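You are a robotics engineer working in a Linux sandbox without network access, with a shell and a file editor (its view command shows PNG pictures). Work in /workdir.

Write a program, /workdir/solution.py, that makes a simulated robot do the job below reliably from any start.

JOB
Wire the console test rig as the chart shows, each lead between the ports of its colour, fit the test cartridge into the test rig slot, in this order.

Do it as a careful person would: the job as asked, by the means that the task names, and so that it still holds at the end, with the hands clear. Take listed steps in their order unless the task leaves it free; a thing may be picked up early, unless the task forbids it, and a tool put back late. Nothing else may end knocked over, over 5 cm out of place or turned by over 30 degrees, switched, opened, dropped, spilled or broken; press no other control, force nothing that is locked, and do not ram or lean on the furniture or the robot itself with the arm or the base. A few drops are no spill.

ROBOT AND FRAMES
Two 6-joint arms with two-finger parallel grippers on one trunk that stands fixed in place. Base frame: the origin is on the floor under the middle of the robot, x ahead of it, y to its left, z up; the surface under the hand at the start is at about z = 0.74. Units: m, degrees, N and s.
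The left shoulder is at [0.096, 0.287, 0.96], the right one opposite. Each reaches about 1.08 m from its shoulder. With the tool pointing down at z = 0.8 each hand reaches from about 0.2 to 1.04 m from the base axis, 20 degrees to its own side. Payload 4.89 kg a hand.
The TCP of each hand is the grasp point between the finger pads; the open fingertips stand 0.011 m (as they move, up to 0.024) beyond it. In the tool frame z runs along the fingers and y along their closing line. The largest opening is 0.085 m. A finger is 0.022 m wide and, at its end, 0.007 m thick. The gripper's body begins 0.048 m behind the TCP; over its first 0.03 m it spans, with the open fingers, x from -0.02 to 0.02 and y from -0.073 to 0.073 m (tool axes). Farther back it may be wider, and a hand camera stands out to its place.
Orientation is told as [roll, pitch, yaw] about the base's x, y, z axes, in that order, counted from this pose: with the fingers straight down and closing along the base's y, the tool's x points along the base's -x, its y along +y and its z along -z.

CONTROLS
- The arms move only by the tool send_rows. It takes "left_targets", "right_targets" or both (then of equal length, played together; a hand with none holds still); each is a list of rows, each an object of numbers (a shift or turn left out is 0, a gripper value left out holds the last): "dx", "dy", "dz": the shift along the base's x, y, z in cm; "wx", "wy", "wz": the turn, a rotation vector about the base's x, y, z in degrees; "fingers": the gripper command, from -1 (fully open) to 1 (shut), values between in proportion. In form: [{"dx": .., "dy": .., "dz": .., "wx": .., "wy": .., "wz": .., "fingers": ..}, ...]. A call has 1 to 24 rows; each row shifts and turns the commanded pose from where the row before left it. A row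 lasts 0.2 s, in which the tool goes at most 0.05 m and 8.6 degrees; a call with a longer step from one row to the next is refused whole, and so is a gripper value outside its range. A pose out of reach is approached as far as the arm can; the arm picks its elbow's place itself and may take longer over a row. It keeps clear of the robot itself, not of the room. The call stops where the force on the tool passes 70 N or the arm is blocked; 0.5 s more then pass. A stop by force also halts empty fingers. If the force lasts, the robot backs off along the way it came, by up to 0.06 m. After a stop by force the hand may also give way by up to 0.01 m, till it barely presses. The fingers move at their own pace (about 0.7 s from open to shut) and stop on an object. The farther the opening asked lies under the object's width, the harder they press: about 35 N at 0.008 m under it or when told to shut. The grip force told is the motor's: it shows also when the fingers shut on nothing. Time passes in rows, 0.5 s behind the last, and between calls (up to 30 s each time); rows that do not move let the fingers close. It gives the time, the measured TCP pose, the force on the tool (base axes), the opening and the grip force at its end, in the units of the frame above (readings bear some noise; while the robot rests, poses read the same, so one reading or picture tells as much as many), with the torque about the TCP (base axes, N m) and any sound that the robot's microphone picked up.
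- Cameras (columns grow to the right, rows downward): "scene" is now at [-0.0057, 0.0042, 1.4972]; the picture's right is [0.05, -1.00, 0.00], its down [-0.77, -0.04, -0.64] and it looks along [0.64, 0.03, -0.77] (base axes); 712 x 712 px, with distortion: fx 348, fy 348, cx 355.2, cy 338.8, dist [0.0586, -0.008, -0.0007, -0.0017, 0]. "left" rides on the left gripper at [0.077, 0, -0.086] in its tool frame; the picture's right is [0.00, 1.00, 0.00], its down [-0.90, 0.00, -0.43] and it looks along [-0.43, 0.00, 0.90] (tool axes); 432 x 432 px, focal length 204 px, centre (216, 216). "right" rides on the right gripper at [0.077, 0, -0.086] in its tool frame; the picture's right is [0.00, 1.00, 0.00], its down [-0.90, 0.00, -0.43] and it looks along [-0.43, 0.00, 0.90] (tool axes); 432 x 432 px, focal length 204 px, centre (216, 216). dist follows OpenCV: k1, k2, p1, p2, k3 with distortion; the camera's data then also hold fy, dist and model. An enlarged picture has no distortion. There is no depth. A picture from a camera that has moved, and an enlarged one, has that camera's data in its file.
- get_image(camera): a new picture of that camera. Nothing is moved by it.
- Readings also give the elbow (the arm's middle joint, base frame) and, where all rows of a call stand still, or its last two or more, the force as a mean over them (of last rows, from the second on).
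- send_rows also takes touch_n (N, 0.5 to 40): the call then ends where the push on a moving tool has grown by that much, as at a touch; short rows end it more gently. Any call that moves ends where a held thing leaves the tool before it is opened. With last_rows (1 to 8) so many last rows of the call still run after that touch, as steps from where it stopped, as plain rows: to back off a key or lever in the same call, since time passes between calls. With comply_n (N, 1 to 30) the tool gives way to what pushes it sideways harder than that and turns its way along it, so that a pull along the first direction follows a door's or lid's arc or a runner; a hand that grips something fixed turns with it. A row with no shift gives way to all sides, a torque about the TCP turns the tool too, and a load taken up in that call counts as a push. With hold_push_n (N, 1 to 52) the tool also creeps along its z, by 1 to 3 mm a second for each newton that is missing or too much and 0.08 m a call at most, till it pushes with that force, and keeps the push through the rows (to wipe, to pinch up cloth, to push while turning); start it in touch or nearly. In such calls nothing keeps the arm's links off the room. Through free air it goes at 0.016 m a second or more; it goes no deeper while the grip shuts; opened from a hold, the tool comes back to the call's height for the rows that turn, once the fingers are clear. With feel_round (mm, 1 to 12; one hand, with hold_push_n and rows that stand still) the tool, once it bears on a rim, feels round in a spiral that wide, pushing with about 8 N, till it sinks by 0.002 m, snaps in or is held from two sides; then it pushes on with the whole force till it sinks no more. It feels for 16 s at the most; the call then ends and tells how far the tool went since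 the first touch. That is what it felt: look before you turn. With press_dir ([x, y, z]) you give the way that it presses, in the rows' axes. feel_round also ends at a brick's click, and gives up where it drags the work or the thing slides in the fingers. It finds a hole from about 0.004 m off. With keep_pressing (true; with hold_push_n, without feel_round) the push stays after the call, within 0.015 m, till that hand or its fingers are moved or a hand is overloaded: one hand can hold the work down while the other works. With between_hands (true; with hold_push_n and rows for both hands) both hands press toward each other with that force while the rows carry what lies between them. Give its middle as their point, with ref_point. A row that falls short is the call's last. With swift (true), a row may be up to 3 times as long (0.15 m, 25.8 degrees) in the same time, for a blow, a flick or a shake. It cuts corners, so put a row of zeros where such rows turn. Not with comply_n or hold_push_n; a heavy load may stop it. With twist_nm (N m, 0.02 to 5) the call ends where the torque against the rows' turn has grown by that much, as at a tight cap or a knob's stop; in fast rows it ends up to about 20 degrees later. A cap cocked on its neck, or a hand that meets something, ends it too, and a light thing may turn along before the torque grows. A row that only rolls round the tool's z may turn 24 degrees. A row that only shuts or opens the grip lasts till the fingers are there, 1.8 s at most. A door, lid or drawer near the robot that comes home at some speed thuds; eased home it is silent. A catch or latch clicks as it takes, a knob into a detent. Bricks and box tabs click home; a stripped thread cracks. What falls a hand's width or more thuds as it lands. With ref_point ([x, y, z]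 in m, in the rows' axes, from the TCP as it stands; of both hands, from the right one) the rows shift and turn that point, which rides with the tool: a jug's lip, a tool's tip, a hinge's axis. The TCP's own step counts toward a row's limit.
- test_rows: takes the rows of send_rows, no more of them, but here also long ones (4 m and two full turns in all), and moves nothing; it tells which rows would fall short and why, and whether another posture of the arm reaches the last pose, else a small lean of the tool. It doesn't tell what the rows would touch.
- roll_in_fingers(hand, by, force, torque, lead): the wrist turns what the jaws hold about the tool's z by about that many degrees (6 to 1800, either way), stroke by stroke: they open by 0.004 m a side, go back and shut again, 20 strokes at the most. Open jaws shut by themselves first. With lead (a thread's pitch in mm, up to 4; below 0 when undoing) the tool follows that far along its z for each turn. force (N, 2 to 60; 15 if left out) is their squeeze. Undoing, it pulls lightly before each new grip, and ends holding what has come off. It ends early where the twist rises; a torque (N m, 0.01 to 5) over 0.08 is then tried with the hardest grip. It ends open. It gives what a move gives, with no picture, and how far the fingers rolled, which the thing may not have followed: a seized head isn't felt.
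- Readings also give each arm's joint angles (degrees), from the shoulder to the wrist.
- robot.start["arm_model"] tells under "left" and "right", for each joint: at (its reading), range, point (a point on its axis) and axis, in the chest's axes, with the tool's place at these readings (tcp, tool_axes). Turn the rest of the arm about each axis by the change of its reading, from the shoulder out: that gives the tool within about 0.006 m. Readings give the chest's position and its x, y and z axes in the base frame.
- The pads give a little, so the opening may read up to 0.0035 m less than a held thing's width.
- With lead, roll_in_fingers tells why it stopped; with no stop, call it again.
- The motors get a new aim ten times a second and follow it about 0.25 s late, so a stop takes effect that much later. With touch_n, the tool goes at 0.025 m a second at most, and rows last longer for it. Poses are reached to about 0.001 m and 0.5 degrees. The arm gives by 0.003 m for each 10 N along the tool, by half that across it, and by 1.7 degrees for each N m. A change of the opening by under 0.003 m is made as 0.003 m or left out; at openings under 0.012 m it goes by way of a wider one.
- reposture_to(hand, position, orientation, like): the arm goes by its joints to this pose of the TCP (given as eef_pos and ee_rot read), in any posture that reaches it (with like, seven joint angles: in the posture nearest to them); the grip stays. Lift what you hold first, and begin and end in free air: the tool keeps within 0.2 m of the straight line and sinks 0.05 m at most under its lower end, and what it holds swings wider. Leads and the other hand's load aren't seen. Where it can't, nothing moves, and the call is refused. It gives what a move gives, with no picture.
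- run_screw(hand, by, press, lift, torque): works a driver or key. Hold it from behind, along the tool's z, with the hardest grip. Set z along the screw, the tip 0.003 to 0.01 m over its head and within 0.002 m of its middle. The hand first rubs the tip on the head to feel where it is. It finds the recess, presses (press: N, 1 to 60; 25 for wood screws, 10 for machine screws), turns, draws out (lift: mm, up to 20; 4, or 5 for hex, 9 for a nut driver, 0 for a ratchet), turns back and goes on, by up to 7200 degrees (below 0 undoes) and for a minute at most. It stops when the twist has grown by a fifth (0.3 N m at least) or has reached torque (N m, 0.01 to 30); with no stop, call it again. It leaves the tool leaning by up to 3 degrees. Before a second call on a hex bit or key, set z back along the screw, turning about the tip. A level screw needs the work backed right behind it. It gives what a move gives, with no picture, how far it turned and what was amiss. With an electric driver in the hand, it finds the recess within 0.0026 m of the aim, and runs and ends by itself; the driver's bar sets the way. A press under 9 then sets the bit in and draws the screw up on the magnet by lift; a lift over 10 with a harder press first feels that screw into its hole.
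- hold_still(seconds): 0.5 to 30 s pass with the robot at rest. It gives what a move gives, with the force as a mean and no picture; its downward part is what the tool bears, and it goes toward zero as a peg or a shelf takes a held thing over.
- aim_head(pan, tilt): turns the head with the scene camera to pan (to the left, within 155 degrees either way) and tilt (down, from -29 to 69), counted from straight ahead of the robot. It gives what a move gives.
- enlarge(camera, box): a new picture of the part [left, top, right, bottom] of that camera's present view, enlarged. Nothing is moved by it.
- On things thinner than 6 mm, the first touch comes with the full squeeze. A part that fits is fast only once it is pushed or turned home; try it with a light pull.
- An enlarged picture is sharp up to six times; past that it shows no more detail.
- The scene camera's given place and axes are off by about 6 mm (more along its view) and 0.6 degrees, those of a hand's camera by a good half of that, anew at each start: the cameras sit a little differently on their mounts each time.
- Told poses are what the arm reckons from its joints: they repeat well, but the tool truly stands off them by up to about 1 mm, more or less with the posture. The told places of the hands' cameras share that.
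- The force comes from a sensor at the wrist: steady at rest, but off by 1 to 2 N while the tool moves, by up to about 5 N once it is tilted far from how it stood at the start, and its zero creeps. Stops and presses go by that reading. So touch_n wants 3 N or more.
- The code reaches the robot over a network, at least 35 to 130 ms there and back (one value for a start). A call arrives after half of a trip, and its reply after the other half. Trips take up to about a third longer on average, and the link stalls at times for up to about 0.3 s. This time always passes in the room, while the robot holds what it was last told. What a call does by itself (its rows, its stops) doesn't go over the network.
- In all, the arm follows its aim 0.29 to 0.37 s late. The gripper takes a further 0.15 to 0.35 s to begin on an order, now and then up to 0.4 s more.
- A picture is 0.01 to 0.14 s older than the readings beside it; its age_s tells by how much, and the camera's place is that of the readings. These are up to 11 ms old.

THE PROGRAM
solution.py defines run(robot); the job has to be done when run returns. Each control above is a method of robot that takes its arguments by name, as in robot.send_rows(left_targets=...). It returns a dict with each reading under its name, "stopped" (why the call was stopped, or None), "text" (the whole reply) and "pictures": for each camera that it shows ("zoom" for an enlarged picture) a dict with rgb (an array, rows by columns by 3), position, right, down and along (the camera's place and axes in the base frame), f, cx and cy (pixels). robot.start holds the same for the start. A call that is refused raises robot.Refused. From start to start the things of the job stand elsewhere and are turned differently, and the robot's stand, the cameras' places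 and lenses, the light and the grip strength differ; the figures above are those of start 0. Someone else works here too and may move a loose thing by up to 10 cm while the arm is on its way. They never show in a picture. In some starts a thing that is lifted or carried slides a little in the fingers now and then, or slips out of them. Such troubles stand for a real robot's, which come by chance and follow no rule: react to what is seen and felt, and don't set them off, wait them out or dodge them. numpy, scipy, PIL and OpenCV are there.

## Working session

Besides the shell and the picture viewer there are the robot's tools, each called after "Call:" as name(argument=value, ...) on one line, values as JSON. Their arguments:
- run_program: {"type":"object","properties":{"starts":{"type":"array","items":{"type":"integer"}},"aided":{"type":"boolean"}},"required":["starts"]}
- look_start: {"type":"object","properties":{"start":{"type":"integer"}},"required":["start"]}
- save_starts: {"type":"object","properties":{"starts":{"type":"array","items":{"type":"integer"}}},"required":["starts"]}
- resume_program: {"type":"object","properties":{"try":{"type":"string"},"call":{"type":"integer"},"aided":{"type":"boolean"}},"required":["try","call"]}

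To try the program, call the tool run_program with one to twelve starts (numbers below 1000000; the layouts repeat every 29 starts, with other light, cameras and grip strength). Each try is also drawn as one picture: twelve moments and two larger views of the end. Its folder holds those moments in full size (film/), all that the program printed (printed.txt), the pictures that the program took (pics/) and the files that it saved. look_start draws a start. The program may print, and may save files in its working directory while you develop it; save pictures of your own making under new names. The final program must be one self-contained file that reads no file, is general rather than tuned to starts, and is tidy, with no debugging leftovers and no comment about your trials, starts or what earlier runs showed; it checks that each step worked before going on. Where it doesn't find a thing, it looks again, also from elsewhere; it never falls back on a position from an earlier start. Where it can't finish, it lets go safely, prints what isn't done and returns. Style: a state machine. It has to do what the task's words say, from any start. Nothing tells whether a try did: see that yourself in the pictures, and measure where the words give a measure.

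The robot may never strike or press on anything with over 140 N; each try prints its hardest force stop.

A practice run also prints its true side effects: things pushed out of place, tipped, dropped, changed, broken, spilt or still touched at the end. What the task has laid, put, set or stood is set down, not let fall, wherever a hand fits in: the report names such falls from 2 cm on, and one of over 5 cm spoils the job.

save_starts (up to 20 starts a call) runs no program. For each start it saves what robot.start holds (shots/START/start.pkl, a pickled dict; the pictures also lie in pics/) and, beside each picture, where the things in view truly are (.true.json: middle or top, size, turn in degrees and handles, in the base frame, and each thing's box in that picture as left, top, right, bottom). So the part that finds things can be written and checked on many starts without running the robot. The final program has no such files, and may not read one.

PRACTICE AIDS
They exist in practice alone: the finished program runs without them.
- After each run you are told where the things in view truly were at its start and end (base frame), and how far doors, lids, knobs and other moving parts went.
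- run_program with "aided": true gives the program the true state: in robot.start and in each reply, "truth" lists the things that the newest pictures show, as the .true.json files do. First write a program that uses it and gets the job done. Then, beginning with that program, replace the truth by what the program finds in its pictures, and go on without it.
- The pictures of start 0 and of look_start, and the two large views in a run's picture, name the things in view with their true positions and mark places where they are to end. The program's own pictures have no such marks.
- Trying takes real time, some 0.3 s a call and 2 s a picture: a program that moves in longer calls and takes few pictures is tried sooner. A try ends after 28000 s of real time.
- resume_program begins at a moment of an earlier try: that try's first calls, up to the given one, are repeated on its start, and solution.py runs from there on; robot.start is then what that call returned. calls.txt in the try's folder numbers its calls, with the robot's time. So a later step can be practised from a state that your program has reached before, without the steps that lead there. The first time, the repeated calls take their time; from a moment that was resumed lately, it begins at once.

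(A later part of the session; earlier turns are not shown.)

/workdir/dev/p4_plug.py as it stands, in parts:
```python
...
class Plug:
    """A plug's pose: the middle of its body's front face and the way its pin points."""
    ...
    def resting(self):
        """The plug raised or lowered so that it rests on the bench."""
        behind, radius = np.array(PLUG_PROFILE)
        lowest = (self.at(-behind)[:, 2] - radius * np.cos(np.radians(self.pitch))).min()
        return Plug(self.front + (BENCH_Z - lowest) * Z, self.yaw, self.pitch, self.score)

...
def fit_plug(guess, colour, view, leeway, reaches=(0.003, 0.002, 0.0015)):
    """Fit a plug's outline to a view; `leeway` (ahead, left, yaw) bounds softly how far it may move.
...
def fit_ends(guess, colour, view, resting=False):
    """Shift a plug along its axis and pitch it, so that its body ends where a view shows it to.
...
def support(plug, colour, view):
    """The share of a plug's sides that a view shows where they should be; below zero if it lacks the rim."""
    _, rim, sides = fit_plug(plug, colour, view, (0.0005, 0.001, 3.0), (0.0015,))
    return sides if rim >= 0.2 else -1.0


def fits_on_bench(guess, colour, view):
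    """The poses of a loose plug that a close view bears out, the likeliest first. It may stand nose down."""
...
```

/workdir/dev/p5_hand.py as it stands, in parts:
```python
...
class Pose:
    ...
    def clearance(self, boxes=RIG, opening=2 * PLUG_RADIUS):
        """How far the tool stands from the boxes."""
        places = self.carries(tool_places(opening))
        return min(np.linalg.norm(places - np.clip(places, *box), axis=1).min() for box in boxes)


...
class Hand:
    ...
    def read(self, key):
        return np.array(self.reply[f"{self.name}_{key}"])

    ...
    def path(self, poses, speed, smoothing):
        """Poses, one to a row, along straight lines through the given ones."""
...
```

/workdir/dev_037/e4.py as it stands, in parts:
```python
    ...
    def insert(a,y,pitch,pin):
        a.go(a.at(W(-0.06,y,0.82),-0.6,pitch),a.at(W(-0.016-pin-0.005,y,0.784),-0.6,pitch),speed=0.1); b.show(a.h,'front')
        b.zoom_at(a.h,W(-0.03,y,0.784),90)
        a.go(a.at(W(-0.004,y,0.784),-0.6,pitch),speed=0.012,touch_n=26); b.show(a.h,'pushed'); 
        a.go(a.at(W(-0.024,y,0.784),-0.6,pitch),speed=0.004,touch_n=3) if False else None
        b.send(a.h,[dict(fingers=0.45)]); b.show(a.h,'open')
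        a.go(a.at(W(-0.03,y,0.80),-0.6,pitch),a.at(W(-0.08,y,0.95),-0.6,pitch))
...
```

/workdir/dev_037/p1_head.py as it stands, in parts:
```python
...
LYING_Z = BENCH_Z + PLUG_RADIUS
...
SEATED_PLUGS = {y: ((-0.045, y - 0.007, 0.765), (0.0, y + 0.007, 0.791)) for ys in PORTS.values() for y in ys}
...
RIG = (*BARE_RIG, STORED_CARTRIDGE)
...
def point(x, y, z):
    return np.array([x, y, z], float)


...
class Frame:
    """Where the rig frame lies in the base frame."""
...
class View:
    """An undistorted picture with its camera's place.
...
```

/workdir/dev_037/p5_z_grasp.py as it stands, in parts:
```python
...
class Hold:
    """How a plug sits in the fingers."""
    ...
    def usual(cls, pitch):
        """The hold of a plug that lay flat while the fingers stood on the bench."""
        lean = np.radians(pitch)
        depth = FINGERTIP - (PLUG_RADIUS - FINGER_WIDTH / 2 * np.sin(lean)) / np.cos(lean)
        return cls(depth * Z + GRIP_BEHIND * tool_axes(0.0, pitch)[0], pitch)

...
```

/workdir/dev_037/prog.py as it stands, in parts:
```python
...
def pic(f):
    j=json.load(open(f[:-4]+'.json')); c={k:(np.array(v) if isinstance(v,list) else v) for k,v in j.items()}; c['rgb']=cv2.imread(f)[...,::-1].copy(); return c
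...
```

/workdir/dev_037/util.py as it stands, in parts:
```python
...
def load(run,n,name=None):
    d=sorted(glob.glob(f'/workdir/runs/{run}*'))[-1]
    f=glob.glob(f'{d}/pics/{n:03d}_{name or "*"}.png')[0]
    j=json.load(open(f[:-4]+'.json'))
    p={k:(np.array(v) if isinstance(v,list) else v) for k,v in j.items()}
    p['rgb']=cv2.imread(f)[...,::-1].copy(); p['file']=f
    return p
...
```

View /workdir/runs/043_start725/film.png

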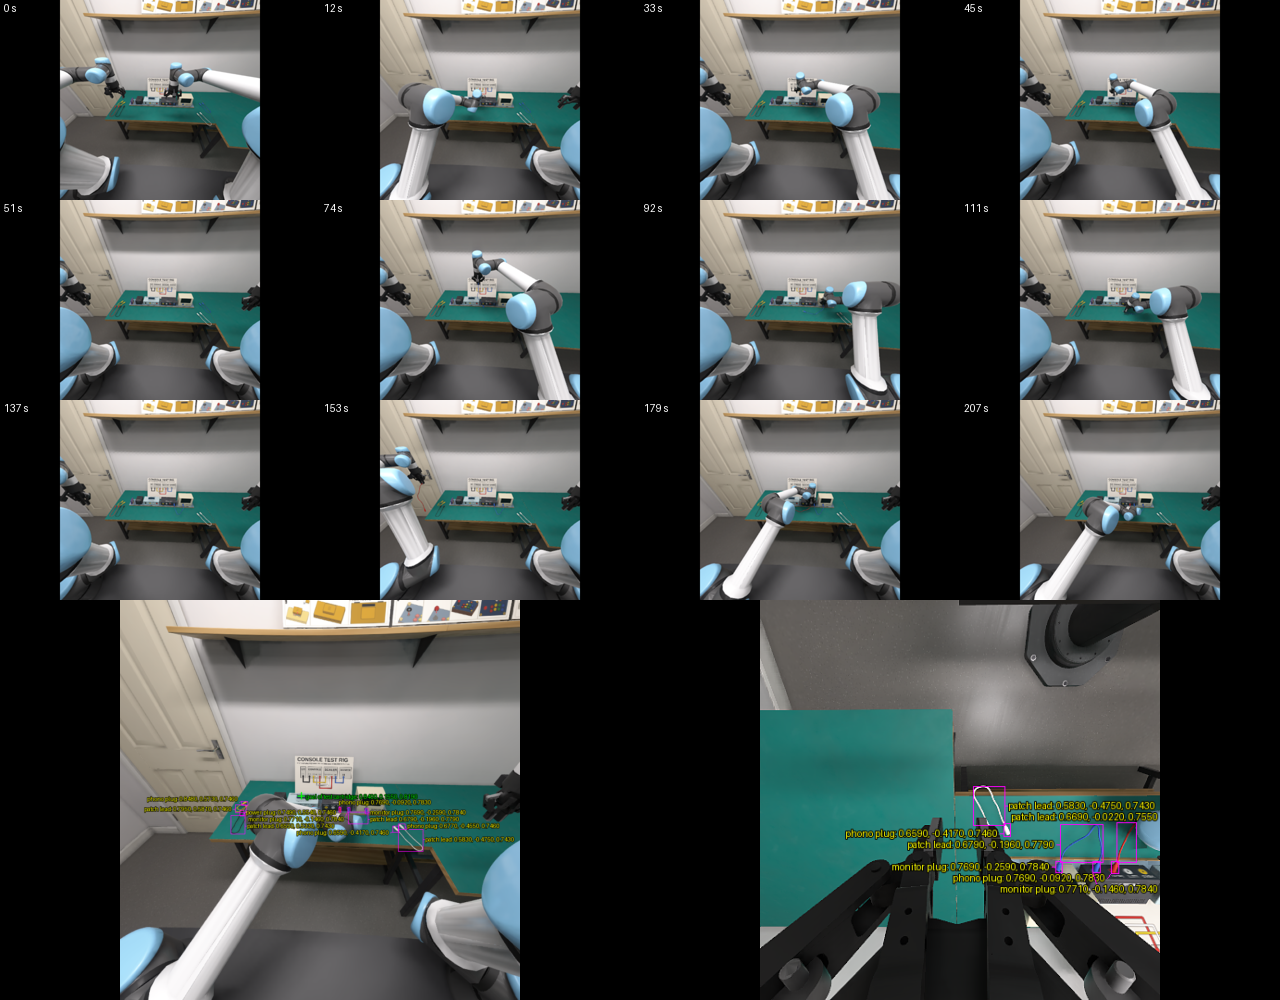

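```bash
cd /workdir; cat dev/p4_plug.py
```

```text
# ------------------------------------------------------------------ finding plugs

SURE = 0.75                # the score from which a match is taken for a plug


@dataclass
class Plug:
    """A plug's pose: the middle of its body's front face and the way its pin points."""
    front: np.ndarray
    yaw: float
    pitch: float = 0.0
    score: float = 0.0     # how well it matched when it was found

    @property
    def axis(self):
        return turn(self.yaw, self.pitch)[:, 0]

    def at(self, ahead):
        """The place on the axis that lies so far ahead of the front face."""
        return self.front + np.multiply.outer(ahead, self.axis)

    def moved(self, ahead=0.0, left=0.0, yaw=0.0, pitch=0.0):
        """The plug shifted along its own axes and turned about the place where it is gripped."""
        middle = self.at(-GRIP_BEHIND) + turn(self.yaw, self.pitch) @ (ahead, left, 0.0)
        yaw, pitch = self.yaw + yaw, self.pitch + pitch
        return Plug(middle + GRIP_BEHIND * turn(yaw, pitch)[:, 0], yaw, pitch, self.score)

    def resting(self):
        """The plug raised or lowered so that it rests on the bench."""
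        behind, radius = np.array(PLUG_PROFILE)
        lowest = (self.at(-behind)[:, 2] - radius * np.cos(np.radians(self.pitch))).min()
        return Plug(self.front + (BENCH_Z - lowest) * Z, self.yaw, self.pitch, self.score)

    def outline(self, eye):
        """Places on the body's outline as seen from the eye, and the way out at each.

        The first RIM_POINTS of them lie on the rim of the front face.
        """
        axis, sight = self.axis, unit(self.front - eye)
        side = unit(np.cross(axis, sight))
        ahead, radial = np.cross(sight, side), np.cross(side, axis)
        slant = radial @ ahead
        angle = np.arccos(np.linspace(-0.8, 0.8, RIM_POINTS))[:, None]
        rim = self.front + PLUG_RADIUS * (np.cos(angle) * side + np.sin(angle) * radial * np.sign(slant))
        rim_out = np.cos(angle) * abs(slant) * side + np.sin(angle) * ahead
        behind = np.linspace(0.001, PLUG_LENGTH - 0.001, 24)
        across = np.outer(np.interp(behind, *PLUG_PROFILE), side)
        return (np.vstack([rim, self.at(-behind) + across, self.at(-behind) - across]),
                np.vstack([rim_out / np.linalg.norm(rim_out, axis=1, keepdims=True), [side] * 24, [-side] * 24]))


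def find_edges(view, colour, places, outward, reach):
    """Where the colour ends within `reach` of an outline.

    Gives which outline points have such an edge, and for these its pixel and the way
    out in metres per pixel.
    """
    offsets = np.linspace(-reach, reach, 25)
    profiles = view.sample(view.colours[colour], places[:, None] + offsets[:, None] * outward[:, None])
    found = (profiles[:, :3].mean(axis=1) > 0.6) & (profiles[:, -3:].mean(axis=1) < 0.35)
    edges = places + outward * reach * (2 * profiles.mean(axis=1, keepdims=True) - 1)
    pixels = view.project(edges)
    steps = (view.project(edges + 0.001 * outward) - pixels) / 0.001
    return found, pixels[found], (steps / (steps ** 2).sum(axis=1, keepdims=True))[found]


def fit_plug(guess, colour, view, leeway, reaches=(0.003, 0.002, 0.0015)):
    """Fit a plug's outline to a view; `leeway` (ahead, left, yaw) bounds softly how far it may move.

    Gives the plug and the shares of its rim and of its sides that the view bears out.
    """
    pixel_size = np.linalg.norm(guess.front - view.position) / view.f      # colours bleed by about a pixel
    scale = np.r_[leeway, pixel_size]
    values = np.zeros(len(scale))

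    def placed(values):
        ahead, left, yaw, bleed = values * scale
        plug = guess.moved(ahead, left, yaw)
        places, outward = plug.outline(view.position)
        return plug, places + bleed * outward, outward

    def misses(values, found, pixels, ways):
        return ((pixels - view.project(placed(values)[1][found])) * ways).sum(axis=1)

    def errors(values, *edges):
        edge_errors = misses(values, *edges) / 0.0004
        return np.r_[edge_errors / (1 + edge_errors ** 2) ** 0.25, values]

    for reach in reaches:
        edges = find_edges(view, colour, *placed(values)[1:], reach)
        values = least_squares(errors, values, args=edges, max_nfev=8).x
    borne_out = edges[0].copy()
    borne_out[borne_out] = abs(misses(values, *edges)) < 0.0008
    return placed(values)[0], borne_out[:RIM_POINTS].mean(), borne_out[RIM_POINTS:].mean()


def half_widths(plug, colour, view, ahead, most):
    """Half the width that the colour has in a view, across places on a plug's axis."""
    left, step = np.linspace(-most, most, 51, retstep=True)
    image = view.colours["grey" if colour in ("white", "black") else colour]
    return view.sample(image, plug.at(ahead)[:, None] + np.outer(left, turn(plug.yaw)[:, 1])).sum(axis=1) * step / 2


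def fit_ends(guess, colour, view, resting=False):
    """Shift a plug along its axis and pitch it, so that its body ends where a view shows it to.

    The view is from above and behind, where the length that shows depends much on the pitch.
    """
    marked = np.array([0.0025, 0.004])         # half widths that mark the tail and the front
    ahead = np.arange(-0.055, 0.022, 0.0002)
    middle = np.searchsorted(ahead, -PLUG_LENGTH / 2)
    excess = half_widths(guess, colour, view, ahead, 0.005) - np.where(ahead < ahead[middle], *marked)
    totals = np.cumsum(np.clip(excess, -0.0004, 0.0004))
    ends = view.project(guess.at(ahead[[totals[:middle].argmin(), middle + totals[middle:].argmax()]]))
    heights = np.sqrt(np.array([0.003, PLUG_RADIUS]) ** 2 - marked ** 2)
    marks = np.array([(-BODY_LENGTH[colour], 0.0, -heights[0]), (0.0, 0.0, heights[1])])

    def placed(values):
        plug = guess.moved(ahead=values[0] / 1000, pitch=values[1])
        return plug.resting() if resting else plug

    def misses(values):
        plug = placed(values)
        return (view.project(plug.front + marks @ turn(plug.yaw, plug.pitch).T) - ends).ravel()

    return placed(least_squares(misses, np.zeros(2), bounds=((-25, -30), (25, 20))).x)


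def support(plug, colour, view):
    """The share of a plug's sides that a view shows where they should be; below zero if it lacks the rim."""
    _, rim, sides = fit_plug(plug, colour, view, (0.0005, 0.001, 3.0), (0.0015,))
    return sides if rim >= 0.2 else -1.0


def fits_on_bench(guess, colour, view):
    """The poses of a loose plug that a close view bears out, the likeliest first. It may stand nose down."""
    leeway = 0.003, 0.002, 4.0
    flat = fit_plug(guess, colour, view, leeway)[0]
    steep = fit_plug(Plug(flat.front, flat.yaw, -25.0).resting(), colour, view, leeway)[0]
    fits = fit_ends(flat, colour, view, resting=True), flat, fit_ends(steep, colour, view, resting=True)
    supports = np.array([support(fit, colour, view) for fit in fits])
    return [fits[i] for i in np.argsort(-(supports + (0.1, 0.05, 0.0))) if supports[i] >= 0.4]


def reaches_port(y, view):
    """Whether a view from above shows a plug's body against the board, right in front of a port."""
    across = np.outer((-0.010, -0.003, 0.003, 0.010), Y)
    strips = view.sample(view.rgb, port_at(y) - np.arange(0.003, 0.013, 0.001)[:, None, None] * X + across)
    body, board = strips[:, 1:3].mean(axis=1), strips[:, ::3].mean(axis=1)
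    return np.median(np.linalg.norm(body - board, axis=1) / np.linalg.norm(body + board, axis=1)) > 0.1


def shows_pin(y, view):
    """Whether a view from above shows a bare pin at a port: a patch of gold that is no part of the yellow lead."""
    ahead, left = np.mgrid[-20:13, -16:17][..., None] * 0.0005
    gold = view.sample(view.colours["yellow"], port_at(y) + ahead * X + left * Y)
    return gold.sum() > 16 and np.r_[gold[0], gold[:, 0], gold[:, -1]].max() < 0.3


def gap_at_port(y, colour, view):
    """How far a port's plug stands out, told by its tapering tail in a view from above. Infinite if it's gone.

    The misses are capped, so that a cord that lies across the plug counts little.
    """
    behind, gaps = np.arange(0.016, 0.050, 0.0005), np.arange(-0.005, 0.015, 0.0005)
    radii = half_widths(Plug(port_at(y), 0.0), colour, view, -behind, 0.008)
    profiles = np.interp(behind - gaps[:, None], *PLUG_PROFILE, right=CORD_RADIUS)
    bleeds = np.linspace(-0.0002, 0.0007, 4)[:, None, None]
    misses = np.minimum(abs(radii - profiles - bleeds), 0.0008).mean(axis=-1).min(axis=0)
    best = (misses + 0.006 * abs(gaps)).argmin()
    return gaps[best] if misses[best] < 0.0006 and reaches_port(y, view) else np.inf


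class Plan:
    """A view of the bench round a place, redrawn from above with one cell to the millimetre."""

    def __init__(self, view, place, half=200):
        steps = np.arange(-half, half + 1) * 0.001
        self.view = view
        self.places = point(place[0], place[1], LYING_Z) + steps[:, None, None] * X + steps[None, :, None] * Y
        self.seen = view.sample((~view.covered_by(RIG)).astype(np.float32), self.places) > 0.99
        self.colours = {name: view.sample(image, self.places) * self.seen
                        for name, image in view.colours.items()}
        other = (self.colours["bench"] < 0.5).astype(np.uint8)
        wide = cv2.morphologyEx(other, cv2.MORPH_OPEN, disc(31))
        self.clutter = (cv2.morphologyEx(other, cv2.MORPH_OPEN, disc(3)) > wide) & self.seen

    def likeness(self, colour, cells, yaw):
        """How well a plug matches that has the middle of its thick part at each cell."""
        ahead, left = np.mgrid[-42:24:2, -10:11:2].reshape(2, -1) * 0.001
        beyond = abs(left) - np.interp(-ahead, *PLUG_PROFILE)
        alongside = (ahead < 0) & (ahead > -PLUG_LENGTH)
        tip = PIN_LENGTH[colour]
        parts = ((colour, 1.0, alongside & (beyond < -0.0005)),
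                 (colour, -0.6, alongside & (beyond > 0.0015) & (beyond < 0.005)),
                 (colour, -0.4, (ahead > 0.003) & (ahead < 0.007) & (abs(left) > 0.003) & (beyond < 0.001)),
                 (colour, -0.2, (ahead > tip + 0.003) & (beyond < -0.001)),
                 ("yellow", 0.2, (ahead > 0.003) & (ahead < tip) & (left == 0)))
        offsets = np.column_stack([ahead + 0.01, left]) @ turn(yaw)[:2, :2].T * 1000
        score = 0.0
        for name, weight, part in parts:
            at = np.clip(cells[:, None] + offsets[part].round().astype(int), 0, len(self.places) - 1)
            score += weight * self.colours[name][at[..., 0], at[..., 1]].mean(axis=1)
        return score

    def plugs(self, colour, least_likeness=0.75):
        """The plugs of a colour that lie on the bench, the clearest first."""
        cells = np.argwhere(cv2.erode(self.pieces(colour), disc(7)))
        if not len(cells):
            return []
        yaws = np.arange(-180.0, 180.0, 6.0)
        scores = np.array([self.likeness(colour, cells, yaw) for yaw in yaws])
        plugs = []
        while scores.max() > least_likeness and len(plugs) < 3:
            best_yaw, best_cell = np.unravel_index(scores.argmax(), scores.shape)
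            guess = Plug(self.places[tuple(cells[best_cell])], yaws[best_yaw], 0.0, scores.max()).moved(ahead=0.01)
            plug, rim, sides = fit_plug(guess, colour, self.view, (0.003, 0.002, 6.0))
            LOG('cand', colour, scores.max(), rim, sides, plug)
            plug.score = (guess.score + sides + min(2 * rim, 1.0)) / 3
            plugs.append(plug)
            ahead, left, _ = ((self.places[tuple(cells.T)] - guess.front) @ turn(guess.yaw)).T
            scores[:, (abs(ahead + 0.012) < 0.025) & (abs(left) < 0.008)] = 0
        return sorted(plugs, key=lambda plug: -plug.score)

    def pieces(self, colour):
        """The cells of a colour's lead, without the fringes of other things."""
        mask = ((self.colours[colour] > 0.5) & self.clutter).astype(np.uint8)
        return cv2.morphologyEx(mask, cv2.MORPH_OPEN, disc(3))

    def cord(self, colour):
        """The cells of a colour's lead, without its plugs."""
        pieces = self.pieces(colour)
        return pieces > cv2.dilate(cv2.erode(pieces, disc(9)), disc(17))

    def stretches(self, colour):
        """Straight bits of a lead's cord with room for the fingers, each given as a plug that is gripped there."""
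        cord = self.places[self.cord(colour) & (cv2.blur(self.colours["bench"], (41, 41)) > 0.65)]
        for place in cord[::25]:
            near = cord[np.linalg.norm(cord - place, axis=1) < 0.011]
            middle = near.mean(axis=0)
            _, spread, ways = np.linalg.svd((near - middle) / np.sqrt(len(near)), full_matrices=False)
            if len(near) > 50 and spread[0] > 0.0055 and spread[1] < 0.002:
                for x, y, _ in (ways[0], -ways[0]):
                    stretch = Plug(middle, np.degrees(np.arctan2(y, x))).moved(ahead=GRIP_BEHIND)
                    if self.footing(stretch, colour) == (0.0, WIDE_OPENING):
                        yield stretch

    def way_on(self, colour):
        """Where a lead's cord runs out of the view, or None."""
        cord = self.places[tuple(largest_patch(self.pieces(colour)).T[::-1])]
        distances = np.linalg.norm(cord - self.places.mean(axis=(0, 1)), axis=1)
        return cord[distances.argmax()] if len(cord) > 150 and distances.max() > 0.1 else None

    def lead_across(self, colour):
        """The colour of a lead whose cord lies across this one and cuts it in two, or None."""
        count, labels, stats, _ = cv2.connectedComponentsWithStats(self.pieces(colour))
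        near_pieces = np.zeros(labels.shape, np.uint8)
        for piece in range(1, count):
            if stats[piece, cv2.CC_STAT_AREA] > 100:
                near_pieces += cv2.dilate((labels == piece).astype(np.uint8), disc(15))
        amounts = {other: self.cord(other)[near_pieces > 1].sum() for other in PORTS if other != colour}
        other = max(amounts, key=amounts.get)
        return other if amounts[other] > 8 else None

    def footing(self, plug, colour):
        """Where the fingers can stand on the bare bench, astride a plug or its cord and no other lead.

        Gives how far that is behind the place of the grip and their opening, or None.
        """
        ahead, left, _ = ((self.places[self.clutter] - plug.at(-GRIP_BEHIND)) @ turn(plug.yaw)).T
        foreign = sum(self.pieces(other) for other in PORTS if other != colour)[self.clutter] > 0
        for back in np.arange(0.0, 0.06, 0.008):
            radius = np.interp(GRIP_BEHIND + back - FINGER_WIDTH / 2, *PLUG_PROFILE)
            for opening in (WIDE_OPENING, 0.020, NARROW_OPENING, 0.013):
                inner = np.where(foreign, radius + 0.001, opening / 2 - 0.001)
                in_the_way = ((abs(left) > inner) & (abs(left) < opening / 2 + FINGER_THICKNESS + 0.001)
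                              & (abs(ahead + back) < FINGER_WIDTH / 2 + 0.001))
                if opening > 2 * radius + 0.004 and in_the_way.sum() < 5:
                    return back, opening
        return None
```

```bash
cd /workdir; cat dev/prog.py; ls runs/043_start725/pics | tail -8; ls dev; cat dev/mont.py
```

```text
import glob,json,pickle,sys,time,os
def LOG(*a): LOGS.append(a)
LOGS=[]
for _f in sorted(glob.glob('/workdir/dev/p[0-9]*_*.py')): exec(compile(open(_f).read(),_f,'exec'))
np.set_printoptions(precision=4,suppress=True,linewidth=160)
def pic(f):
    j=json.load(open(f[:-4]+'.json')); c={k:(np.array(v) if isinstance(v,list) else v) for k,v in j.items()}; c['rgb']=cv2.imread(f)[...,::-1].copy(); return c
def save(n,im): cv2.imwrite('/workdir/tmp/'+n+'.png',np.ascontiguousarray(im[...,::-1]))
def tile(ims,cols):
    ims=list(ims)
    while len(ims)%cols: ims.append(ims[0]*0)
    return np.vstack([np.hstack(ims[i:i+cols]) for i in range(0,len(ims),cols)])
def draw_plug(im,view,plug,col=(255,0,255),k=1):
    for u in view.project(plug.outline(view.position)[0]): cv2.circle(im,tuple(((u+.5)*k*16-8).astype(int)),12,col,-1,cv2.LINE_AA,4)
def draw_box(im,view,box,col=(255,255,0),k=1):
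    c=box_points(box); u=((view.project(c)+.5)*k).astype(int)
    for i in range(8):
        for b in (1,2,4):
            if not i&b: cv2.line(im,tuple(u[i]),tuple(u[i|b]),col,1)
PAL=dict(bench=(0,90,0),white=(255,255,255),black=(120,120,120),red=(255,0,0),yellow=(255,255,0),blue=(0,80,255),purple=(200,0,255))
def paint(cm): return np.clip(sum(cm[k][...,None]*np.array(c) for k,c in PAL.items()),0,255).astype(np.uint8)
116_zoom.json
116_zoom.png
128_zoom.json
128_zoom.png
131_zoom.json
131_zoom.png
138_zoom.json
138_zoom.png
base.py
base2.py
build.sh
colstat.py
cset.py
ctest.py
ctest2.py
e1.py
e2.py
e3.py
e4.py
e5.py
e6.py
ed.py
ends.py
mont.py
p1_head.py
p2_colour.py
p3_rig.py
p4_plug.py
p4_z_cartridge.py
p5_hand.py
p5_z_grasp.py
p6_job.py
prog.py
rec.py
seq.py
sum1.py
sum2.py
t1.py
t10.py
t11.py
t12.py
t13.py
t14.py
t15.py
t16.py
t17.py
t18.py
t19.py
t2.py
t20.py
t21.py
t22.py
t23.py
t24.py
t25.py
t3.py
t4.py
t5.py
t6.py
t7.py
t8.py
t9.py
tail.py
util.py
wset.py
wset2.py
wtest.py
wtest2.py
wtest3.py
wtest4.py
wtest5.py
wtest6.py
wtest7.py
wtest8.py
wtest9.py
x1.py
x2.py
x3.py
x4.py
x5.py
x6.py
x7.py
x8.py
x9.py
import sys,glob,cv2,numpy as np,os
def mont(files,out,cols=3,size=432):
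    ims=[]
    for f in files:
        im=cv2.imread(f); im=cv2.resize(im,(size,size),interpolation=cv2.INTER_AREA)
        cv2.putText(im,os.path.basename(f)[:-4],(3,15),0,0.5,(0,255,255),1); ims.append(im)
    while len(ims)%cols: ims.append(ims[0]*0)
    cv2.imwrite(out,np.vstack([np.hstack(ims[i:i+cols]) for i in range(0,len(ims),cols)]))
if __name__=='__main__':
    run=sorted(glob.glob(f'runs/{sys.argv[1]}*'))[-1]
    cols=int(sys.argv[2]); size=int(sys.argv[3])
    fs=sorted(glob.glob(run+'/pics/*.png'),key=lambda f:int(os.path.basename(f).split('_')[0]))
    sel=[]
    for a in sys.argv[4:]:
        lo,hi=(map(int,a.split('-')) if '-' in a else (int(a),int(a)))
        sel+=[f for f in fs if lo<=int(os.path.basename(f).split('_')[0])<=hi]
    mont(sel,'tmp/a.png',cols,size); print(run,len(sel))
```

```bash
cd /workdir; ls runs/043_start725/pics | grep png | tr '\n' ' '; python3 dev/mont.py 043_start725 3 512 128-140; cat dev/cset.py dev/ctest2.py dev/rec.py
```

```text
000_left.png 000_right.png 000_scene.png 004_scene.png 005_zoom.png 007_zoom.png 010_zoom.png 012_zoom.png 015_zoom.png 017_zoom.png 023_zoom.png 025_zoom.png 027_zoom.png 030_zoom.png 032_zoom.png 036_scene.png 037_zoom.png 038_scene.png 039_zoom.png 040_scene.png 041_zoom.png 043_zoom.png 046_zoom.png 058_zoom.png 060_zoom.png 073_zoom.png 076_zoom.png 084_zoom.png 087_zoom.png 100_zoom.png 102_zoom.png 114_zoom.png 116_zoom.png 128_zoom.png 131_zoom.png 138_zoom.png runs/043_start725 3
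exec(open('/workdir/dev/prog.py').read())
S=[]
for d in sorted(glob.glob('/workdir/runs/0*')):
    if int(d[14:17])<19 or not os.path.exists(d+'/out.pkl'): continue
    REC,_=pickle.load(open(d+'/out.pkl','rb'))
    js=sorted(glob.glob(d+'/pics/*_zoom.json'),key=lambda f:int(os.path.basename(f).split('_')[0]))
    J=[(f,json.load(open(f))) for f in js]; at=0
    for r in REC:
        if r['kind'] not in('close','inhand'): continue
        k=next((i for i in range(at,len(J)) if np.allclose(J[i][1]['position'],r['view']['position'],atol=1e-4)),None)
        if k is None or not r['truth']: continue
        at=k+1
        t=min(r['truth'],key=lambda t:np.linalg.norm(t[0]-r['guess'][0]))
        S.append(dict(kind=r['kind'],file=J[k][0][:-5]+'.png',colour=r['colour'],frame=r['view']['frame'],mount=r['view']['mount'],guess=r['guess'],pitch=t[2],truth=t))
pickle.dump(S,open('/workdir/tmp/cset.pkl','wb')); print(len(S))
exec(open('/workdir/dev/prog.py').read())
from multiprocessing import Pool
S=[s for s in pickle.load(open('/workdir/tmp/cset.pkl','rb')) if s['kind']=='close']
def one(s):
    v=View(pic(s['file']),Frame(*s['frame']),s['mount']); c=s['colour']
    flat,_,_=fit_plug(Plug(*s['guess']),c,v,(0.003,0.002,4.0))
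    out=[]
    for p in (0,-25):
        g=flat if not p else fit_plug(Plug(flat.front,flat.yaw,p).resting(),c,v,(0.003,0.002,4.0))[0]
        e=fit_ends(g,c,v,resting=True); out.append((e.pitch,*fit_plug(e,c,v,(0.0005,0.001,3.0),(0.0015,))[1:]))
    out.append((0.0,*fit_plug(flat,c,v,(0.0005,0.001,3.0),(0.0015,))[1:]))
    return s['file'][14:],c,s['pitch'],np.array(out)
with Pool(8) as p: R=p.map(one,S)
pickle.dump(R,open('/workdir/tmp/cres.pkl','wb'))
from prog import *
def records(prefix,kinds):
    out=[]
    for run in sorted(glob.glob(f'/workdir/runs/{prefix}_start*')):
        if not os.path.exists(run+'/out.pkl'): continue
        R,_=pickle.load(open(run+'/out.pkl','rb'))
        files=sorted(glob.glob(run+'/pics/*zoom.json'),key=lambda f:int(os.path.basename(f).split('_')[0]))
        pos=np.array([json.load(open(f))['position'] for f in files]); last=0
        def view(v,start):
            d=np.linalg.norm(pos-v['position'],axis=1); d[:start]+=1
            i=int(np.argmin(d)); w=View(pic(files[i][:-5]+'.png'),Frame(*v['frame']),v['mount']); w.file=files[i]; return w,i
        for r in R:
            if r['kind'] not in kinds: continue
            r['view'],last=view(r['view'],last); last+=1
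            if 'over' in r: r['over'],_=view(r['over'],0)
            r['run']=os.path.basename(run); out.append(r)
    return out
def true_near(r,guess):
    best=None
    for f,y,p in r['truth']:
        t=Plug(f,y,p); L=0.036-PIN_LENGTH[r['colour']]
        if abs(wrap(y-guess.yaw))>90 and not r.get('fixed'): c=t.at(-L/2); t=Plug(c,wrap(y+180),p); t.front=t.at(L/2)
        if best is None or np.linalg.norm(t.front-guess.front)<np.linalg.norm(best.front-guess.front): best=t
    return best
```

View /workdir/tmp/a.png

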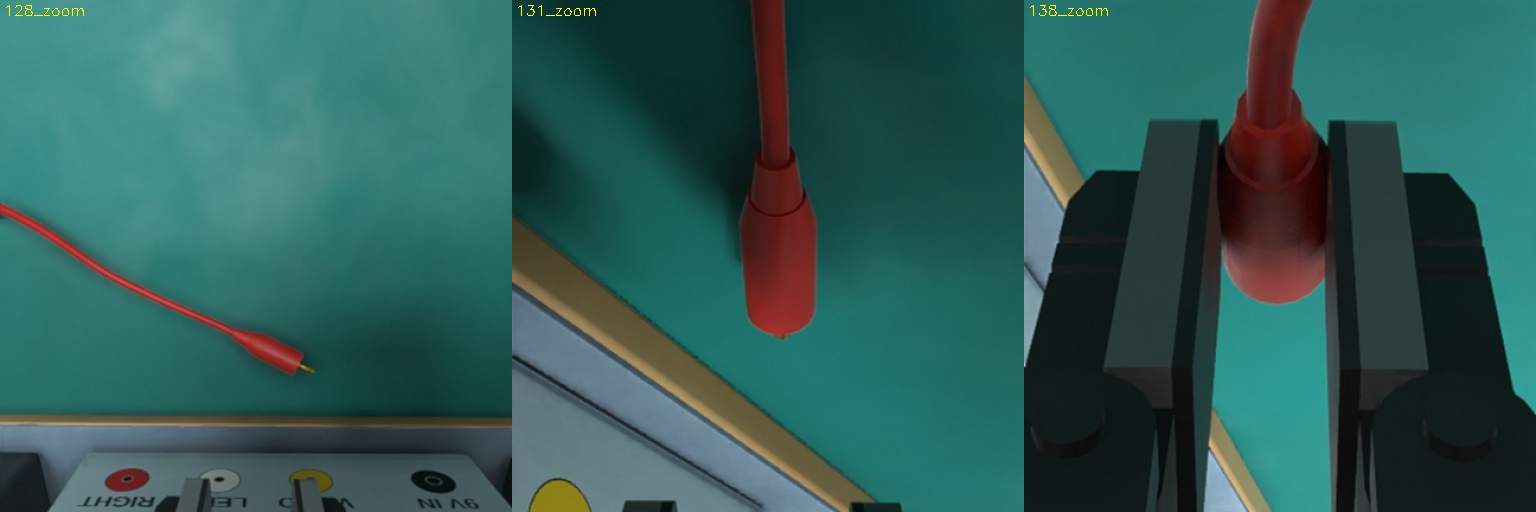

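```bash
cd /workdir; cat > dev/t26.py <<'E'
import sys; sys.path.insert(0,'/workdir/dev')
exec(open('/workdir/dev/prog.py').read())
R,_=pickle.load(open('/workdir/runs/043_start725/out.pkl','rb'))
r=[r for r in R if r['kind']=='close'][-1]
v=View(pic('/workdir/runs/043_start725/pics/131_zoom.png'),Frame(*r['view']['frame']),r['view']['mount'])
g=Plug(*r['guess']); c='red'
leeway = 0.003, 0.002, 4.0
flat = fit_plug(g, c, v, leeway)[0]
steep = fit_plug(Plug(flat.front, flat.yaw, -25.0).resting(), c, v, leeway)[0]
for f in (fit_ends(flat, c, v, resting=True), flat, fit_ends(steep, c, v, resting=True)): print(f, support(f,c,v))
print(fits_on_bench(g,c,v))
print(min(r['truth'],key=lambda t:np.linalg.norm(t[0]-g.front)), g)
for f in fits_on_bench(g,c,v):
    for p in np.arange(5,46,1.0):
        pose=Hold.usual(p).pose(point(*f.front[:2],LYING_Z),f.yaw)
        cl=pose.clearance((*RIG,SEATED_PLUGS[-0.1168]))
        if cl>0.003: print(f.pitch,'first free pitch',p,cl); break
E
python3 dev/t26.py; grep -h "gripped" runs/04*/log.txt runs/036*/log.txt runs/035*/log.txt runs/034*/log.txt | awk '{print int($NF/5)*5}' | sort -n | uniq -c
```

```text
Plug(front=array([-0.0481,  0.142 ,  0.7491]), yaw=np.float64(65.85862858016449), pitch=np.float64(9.045909922614216), score=0.0) 1.0
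Plug(front=array([-0.0464,  0.1458,  0.746 ]), yaw=np.float64(65.85862858016449), pitch=0.0, score=0.0) 0.7916666666666666
Plug(front=array([-0.0487,  0.1407,  0.7452]), yaw=np.float64(64.84586728156505), pitch=np.float64(-29.800636738913113), score=0.0) 0.75
[Plug(front=array([-0.0481,  0.142 ,  0.7491]), yaw=np.float64(65.85862858016449), pitch=np.float64(9.045909922614216), score=0.0), Plug(front=array([-0.0464,  0.1458,  0.746 ]), yaw=np.float64(65.85862858016449), pitch=0.0, score=0.0), Plug(front=array([-0.0487,  0.1407,  0.7452]), yaw=np.float64(64.84586728156505), pitch=np.float64(-29.800636738913113), score=0.0)]
(array([-0.0493,  0.1412,  0.7478]), np.float64(68.65222228118637), 9) Plug(front=array([-0.0474,  0.1407,  0.746 ]), yaw=np.float64(63.92307524136259), pitch=0.0, score=0.0)
9.045909922614216 first free pitch 41.0 0.0035060331376281575
0.0 first free pitch 44.0 0.0033838421788094514
-29.800636738913113 first free pitch 37.0 0.003191391620506079
     57 0
    291 5
     23 10
     78 15
      5 20
      3 25
      3 30
      1 35
      1 40
      2 45
      1 70
```

```bash
cd /workdir; grep -h "pressed" runs/043*/log.txt | cut -c1-120 | awk '{$1="";$2="";print}' | sort | head -150 | cut -c1-70 | column -c 220; grep -n "unplug\|gaps\|STOP\|MOVE\|put_down" runs/043_start{696,705,713,681}/log.txt | cut -c1-170
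```

```text
runs/043_start696/log.txt:160:212 355.5 == put_down yellow left
runs/043_start696/log.txt:174:230 383.5 == unplug yellow left
runs/043_start696/log.txt:175:233 389.3 unplug [-0.0005 -0.0007 -0.0005] 0.0124
runs/043_start696/log.txt:198:262 435.9 == unplug yellow left
runs/043_start696/log.txt:199:265 441.4 unplug [-0.0005 -0.0004  0.0005] 0.0124
runs/043_start696/log.txt:221:292 485.7 == unplug yellow left
runs/043_start696/log.txt:222:295 490.8 unplug [-0.0009 -0.0004 -0.0001] 0.0124
runs/043_start696/log.txt:238:313 525.6 == unplug yellow left
runs/043_start696/log.txt:239:316 531.8 unplug [-0.0004 -0.0006 -0.    ] 0.0124
runs/043_start696/log.txt:311:400 677.7 gaps [-1. -1.]
runs/043_start696/log.txt:312:402 679.2 gaps [1.  1.5 0.5]
runs/043_start696/log.txt:313:404 680.8 gaps [0.5 1.  0.5]
runs/043_start696/log.txt:314:407 689.3 gaps [0.5 0.5]
runs/043_start696/log.txt:327:426 725.5 MOVE left True [-1.5 -0.5  8.3] 0.5 Pose(position=array([0.0555, 0.1304, 0.8719]), yaw=np.float64(-90.0), pitch=0)
runs/043_start705/log.txt:38: 68 106.2 == unplug blue right
runs/043_start705/log.txt:39: 71 112.5 unplug [ 0.0004  0.0001 -0.0002] 0.0119
runs/043_start705/log.txt:228:291 508.0 gaps [0.5 0.5]
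runs/043_start705/log.txt:229:293 509.8 gaps [1.5 1.5 1. ]
runs/043_start705/log.txt:230:295 512.3 gaps [1.5 2.  1. ]
runs/043_start705/log.txt:231:297 513.9 gaps [1.5 1.5]
runs/043_start713/log.txt:32: 59 102.5 == unplug blue right
runs/043_start713/log.txt:33: 62 109.1 unplug [ 0.0001  0.0002 -0.0002] 0.0125
runs/043_start713/log.txt:50: 84 156.9 STOP stopped in row 5 (right hand): it sank and bears again, or is held from two sides; the commanded pose is now the measured one
runs/043_start713/log.txt:227:290 528.3 gaps [1. 1.]
runs/043_start713/log.txt:228:292 530.0 gaps [2.  2.5 1.5]
runs/043_start713/log.txt:229:294 531.8 gaps [2.5 2.  1.5]
runs/043_start713/log.txt:230:297 539.0 gaps [1.  0.5]
runs/043_start713/log.txt:243:316 577.5 MOVE left True [-0.9 -0.   8.3] 0.3 Pose(position=array([0.0555, 0.1309, 0.8721]), yaw=np.float64(-90.0), pitch=0)
runs/043_start681/log.txt:55: 89 142.0 STOP stopped in row 5 (right hand): it sank and bears again, or is held from two sides; the commanded pose is now the measured one
runs/043_start681/log.txt:120:167 277.1 STOP stopped in row 5 (left hand): it sank and bears again, or is held from two sides; the commanded pose is now the measured one
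runs/043_start681/log.txt:147:198 329.3 STOP stopped in row 5 (left hand): it sank and bears again, or is held from two sides; the commanded pose is now the measured one
runs/043_start681/log.txt:229:292 485.6 gaps [1.5 1.5]
runs/043_start681/log.txt:230:294 487.3 gaps [2.5 2.5 2.5]
runs/043_start681/log.txt:231:296 489.7 gaps [2. 2. 2.]
runs/043_start681/log.txt:232:299 498.7 gaps [0.5 1. ]
runs/043_start681/log.txt:243:314 524.4 STOP stopped in row 5 (left hand): the held thing left the tool; the commanded pose is now the measured one
runs/043_start681/log.txt:244:314 524.4 MOVE left False [-26.4 262.5 -18.3] 90.1 Pose(position=array([0.0555, 0.1309, 0.9144]), yaw=np.float64(-90.0), pitch=0)
runs/043_start681/log.txt:257:334 561.7 MOVE left True [-0.6  1.7  8.5] 0.3 Pose(position=array([0.0555, 0.131 , 0.8718]), yaw=np.float64(-90.0), pitch=0)bash: column: command not found
```

```bash
cd /workdir; python3 - <<'E'
import glob,re,numpy as np
D=[]
for f in sorted(glob.glob('runs/043*/log.txt')):
    L=open(f).read().split('\n'); last=None
    for l in L:
        if ' pushed ' in l or ' cpush ' in l: last=l
        if ' pressed ' in l:
            a=np.array(re.findall(r'\[([^\]]*)\]',last)[0].split(),float); m=re.findall(r'\[([^\]]*)\]',l)
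            b=np.array(m[0].split(),float); F=np.array(m[1].split(),float)
            D.append((*(b-a),*F))
            if abs(b-a).max()>0.8 or l.rstrip()[-1]!=']': print(f[5:18],last[:70],'|',l[10:80])
        if 'cpressed' in l: print(f[5:18],last[10:90],'|',l[10:80])
D=np.array(D); print(len(D),D.mean(0).round(2),D.std(0).round(2),D.min(0),D.max(0))
E
sed -n 130,300p runs/043_start696/log.txt | cut -c1-200 | grep -v "settle\|== \(choose\|let_go\|check_hold\|sight\|raise\|take\|push\)"
```

```text
043_start681/ cpush  snap [-0.0006  0.002  -0.0145] [-5.3 10.1 20.2] | cpressed [ -0.7   1.9 -14.5] [-1.2  2.1  0.8] 
043_start686/ cpush  snap [-0.0018  0.0006 -0.0148] [-9.3  3.6 20. ] | cpressed [ -2.3   0.5 -15. ] [ 0.4 -1.   1.1] 
043_start696/ cpush  snap [-0.0015 -0.0004 -0.0147] [-8.8 -1.6 18.2] | cpressed [ -2.2  -0.3 -14.8] [-1.6 -0.7  1.2] 
043_start698/ cpush  snap [-0.0009 -0.0008 -0.0137] [-7.3 -0.3 19.8] | cpressed [ -0.9  -0.8 -13.6] [-0.4  0.7  0.7] 
043_start704/ cpush  snap [-0.0008 -0.0015 -0.0146] [-6.2 -0.9 20.3] | cpressed [ -1.1  -1.4 -14.6] [-0.5  0.3  1.2] 
043_start705/ cpush  snap [-0.001   0.0016 -0.0141] [-3.9  3.4  3.6] | cpressed [ -1.2   1.5 -14.1] [-4.4  3.7  3.1] 
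043_start707/ cpush  snap [-0.0001  0.0009 -0.0096] [-2.4  0.6  1.5] | cpressed [-0.4  0.9 -9.6] [-2.4  0.2  2. ] 
043_start709/ cpush  snap [-0.0015  0.0009 -0.0156] [-7.5  2.4 17.2] | cpressed [ -2.    1.  -15.6] [-0.8  0.6  1. ] 
043_start712/ cpush  snap [-0.0015 -0.0006 -0.016 ] [-4.3 -0.5  2.5] | cpressed [ -1.4  -0.6 -16. ] [-4.3 -0.5  1.2] 
043_start713/ cpush  snap [-0.0009  0.0002 -0.0147] [-6.2  2.9 19.9] | cpressed [ -1.2   0.2 -14.7] [0.2 0.2 1.1] 
043_start717/ cpush  snap [-0.0008  0.0009 -0.0141] [-4.2  1.1  1.1] | cpressed [ -0.9   1.  -14.1] [-4.4  0.9  0.5] 
119 [ 0.    0.    0.01 -1.11  0.47 -0.19] [0.06 0.1  0.07 0.73 1.82 0.81] [-0.1 -0.2 -0.1 -3.2 -3.6 -3.2] [0.1 0.4 0.3 0.9 4.7 1.6]
177 301.7 gripped err[0.8 1.4 0.1] dyaw -0.3 dpitch 0.0 (true 0) footing [ 0. 24.] off [-0.3 -0.3  0.2] w 0.0124 hold [-16.    0.   20.5] 5.0
177 301.7 == lay_lead yellow left
182 316.4 inhand moved [ 0.1  0.  -0.1] p -0.5 (4.5) 1 1 err[1.6 0.3 0.1] dyaw -0.2 dpitch -0.5 (true 5) w 0.0124 port -0.0267 1
184 319.3 port [-0.3 -0.4  0. ]
188 326.9 heard snap
188 326.9 pushed  snap [ 0.3 -0.5 -0.9] [-3.4 -1.1  0.5]
190 330.0 pressed [ 0.2 -0.4 -0.9] [-0.9 -0.2 -0.5] 
192 332.7 == find_plug yellow left
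194 335.3 found [] None
201 338.9 spot blue [-0.097  -0.0317  0.746 ]
201 338.9 spot red [-0.0602  0.1074  0.746 ]
201 338.9 spot white [-0.0751  0.2193  0.746 ]
201 338.9 spot yellow [-0.1135  0.0318  0.746 ]
201 338.9 spot black [-0.0277  0.5305  0.746 ]
203 343.9 found ['(-0.103,0.070,0.7460 y64 p0.0 s1.05) room 0/24'] None
205 347.4 close (-0.105,0.070,0.7460 y63 p-6.1 s1.05) 1 1 err[ 2.6 -1.4 -0.6] dyaw -8.5 dpitch -0.1 (true -6)
209 352.8 gripped err[ 2.6 -1.4 -0.6] dyaw -8.5 dpitch -0.1 (true -6) footing [ 0. 24.] off [-0.5  0.4  2.9] w 0.0124 hold [-15.5   0.   23.3] 11.3
212 355.5 inhand moved [0. 0. 0.] p 0.0 (-1.5) 0 0 err[17.  -0.2  1. ] dyaw -0.5 dpitch -1.5 (true 0) w 0.0124 port 0.1466 -1.0
212 355.5 == put_down yellow left
216 362.9 == find_plug yellow left
218 366.2 found [] None
220 368.4 found ['(-0.092,0.080,0.7460 y67 p0.0 s1.06) room 0/20'] white
222 372.1 close (-0.100,0.065,0.7445 y67 p-41.9 s0.00) 1 1 err[12.2  0.9 -1.5] dyaw 179.6 dpitch -41.9 (true 0)
226 377.4 gripped err[12.2  0.9 -1.5] dyaw 179.6 dpitch -41.9 (true 0) footing [ 0. 20.] off [-0.1 -0.5  3.8] w 0.0024 hold [-16.    0.   25.7] 46.9
228 380.1 == find_plug yellow left
230 383.5 found ['(-0.048,0.073,0.7460 y37 p0.0 s1.06) room 0/0'] white
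230 383.5 == unplug yellow left
233 389.3 unplug [-0.0005 -0.0007 -0.0005] 0.0124
234 391.5 heard pop
234 391.5 == lay_lead yellow left
239 405.6 inhand moved [ 0.8 -0.   0.2] p 0.4 (5.5) 1 1 err[ 1.3 -0.2 -0.8] dyaw -1.4 dpitch -0.5 (true 6) w 0.0124 port -0.0267 1
241 408.5 port [0.2 0.1 0. ]
245 416.2 heard snap
245 416.2 pushed  snap [ 0.3 -0.5 -0.6] [-1.2  0.  -0.3]
247 419.3 pressed [ 0.3 -0.6 -0.6] [-0.5 -0.5 -1.1] 
249 422.0 == find_plug yellow left
251 424.6 found [] None
258 428.2 spot blue [-0.097  -0.0317  0.746 ]
258 428.2 spot red [-0.0602  0.1074  0.746 ]
258 428.2 spot white [-0.0751  0.2193  0.746 ]
258 428.2 spot yellow [-0.1479  0.0802  0.746 ]
258 428.2 spot black [-0.0275  0.5304  0.746 ]
260 433.2 found [] None
262 435.9 found [] None
262 435.9 == unplug yellow left
265 441.4 unplug [-0.0005 -0.0004  0.0005] 0.0124
266 443.7 heard pop
266 443.7 == lay_lead yellow left
271 458.4 inhand moved [-0.2  0.  -0.3] p -0.9 (4.0) 1 1 err[0.9 0.3 0.1] dyaw -0.6 dpitch -2.0 (true 6) w 0.0124 port 0.1466 1
273 461.4 port [ 0.4 -0.3  0. ]
277 468.8 heard snap
277 468.8 pushed  snap [-0.8 -0.5  0. ] [-3.6 -0.1  2.3]
279 472.1 pressed [-0.8 -0.6  0.1] [-1.5 -0.3  0. ] 
281 474.8 == find_plug yellow left
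283 477.5 found [] None
290 480.6 spot blue [-0.097  -0.0317  0.746 ]
290 480.6 spot red [-0.0602  0.1074  0.746 ]
290 480.6 spot white [-0.0751  0.2193  0.746 ]
290 480.6 spot yellow [-0.0955  0.1578  0.746 ]
290 480.6 spot black [-0.0269  0.4885  0.746 ]
292 485.7 found [] None
292 485.7 == unplug yellow left
295 490.8 unplug [-0.0009 -0.0004 -0.0001] 0.0124
296 493.1 heard pop
296 493.1 == lay_lead yellow left
301 506.3 inhand moved [ 0.3  0.  -0.1] p -0.5 (4.9) 1 1 err[0.5 0.2 0.4] dyaw -0.7 dpitch -2.1 (true 7) w 0.012 port -0.0267 1
303 509.3 port [-0.1  0.5  0. ]
307 516.9 heard snap
307 516.9 pushed  snap [-0.5 -0.9 -0.1] [-2.9  0.6 -0.8]
309 520.2 pressed [-0.6 -1.  -0.2] [-0.5 -0.1  0.3] 
311 522.9 == find_plug yellow left
313 525.6 found ['(-0.090,0.126,0.7460 y102 p0.0 s1.04) room 0/24'] None
313 525.6 == unplug yellow left
316 531.8 unplug [-0.0004 -0.0006 -0.    ] 0.0124
317 534.0 heard pop
317 534.0 == lay_lead yellow left
322 548.7 inhand moved [-0.  0.  0.] p 0.1 (5.1) 1 1 err[ 1.3 -0.3 -0. ] dyaw -1.5 dpitch -0.9 (true 6) w 0.012 port 0.1466 1
324 551.6 port [ 0.8 -0.5  0. ]
328 559.2 heard snap
328 559.2 pushed  snap [-1.1 -0.6 -0.2] [-2. -1.  1.]
330 562.2 pressed [-1.1 -0.5 -0.2] [-1.5 -0.7  0.5] 
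332 564.9 == find_plug yellow left
334 567.6 found ['(-0.138,0.287,0.7460 y128 p0.0 s0.82) room 0/24'] None
336 572.8 close (-0.140,0.287,0.7453 y138 p-28.8 s0.82) 1 1 err[  6.5 -10.9   0.1] dyaw -54.3 dpitch 1.2 (true -30)
340 578.2 gripped err[  6.5 -10.9   0.1] dyaw -54.3 dpitch 1.2 (true -30) footing [ 0. 24.] off [-0.5 -0.1  0.3] w 0.0124 hold [-15.6   0.   21.3] 33.8
344 586.6 inhand moved [ 2.   0.  -0.9] p -1.4 (-16.2) 1 1 err[ 6.3 -8.6 -0.8] dyaw -39.4 dpitch 0.8 (true -17) w 0.0124 port -0.0267 1.0
346 589.6 port [-1.   0.3  0. ]
350 597.1 heard snap
350 597.1 pushed  snap [ 1.9 -0.7  0.3] [-1.5  0.   3.6]
352 599.9 pressed [ 2.  -0.7  0.4] [-0.7 -0.7  1.6] 
354 602.6 == find_plug black left
356 606.3 found ['(-0.028,0.531,0.7460 y1 p0.0 s1.06) room 0/24', '(-0.027,0.489,0.7460 y1 p0.0 s1.05) room 0/24'] None
358 608.2 close (-0.027,0.488,0.7464 y1 p1.0 s1.05) 1 1 err[0.7 1.6 0.4] dyaw 0.4 dpitch 1.0 (true 0)
362 613.8 gripped err[0.7 1.6 0.4] dyaw 0.4 dpitch 1.0 (true 0) footing [ 0. 24.] off [0.9 0.1 0.2] w 0.0124 hold [-14.9   0.   21.9] 8.1
362 613.8 == lay_lead black left
367 626.7 inhand moved [ 1.  -0.  -0.7] p -2.8 (-0.7) 1 1 err[ 1.9 -0.  -0.8] dyaw -0.5 dpitch -1.7 (true 1) w 0.0124 port 0.2066 1
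369 629.6 port [ 0.9 -0.7  0. ]
373 637.2 heard snap
373 637.2 pushed  snap [-0.3 -0.3 -1. ] [-1.5 -0.8  0.8]
375 640.5 pressed [-0.3 -0.3 -1. ] [-0.8 -0.4  0.5] 
377 643.2 == find_plug black left
379 645.9 found ['(-0.102,0.446,0.7460 y77 p0.0 s1.04) room 0/24'] None
381 649.8 close (-0.102,0.446,0.7464 y77 p1.0 s1.04) 1 1 err[2.2 0.4 0.4] dyaw -0.4 dpitch 1.0 (true 0)
385 655.4 gripped err[2.2 0.4 0.4] dyaw -0.4 dpitch 1.0 (true 0) footing [ 0. 24.] off [ 0.1 -0.6  0.2] w 0.012 hold [-16.4   0.   22.1] 8.1
388 659.1 inhand moved [ 0.5  0.  -0.6] p -2.4 (-0.4) 1 1 err[ 2.4  0.2 -0.1] dyaw 0.3 dpitch -1.4 (true 1) w 0.012 port 0.2985 -1.0
```

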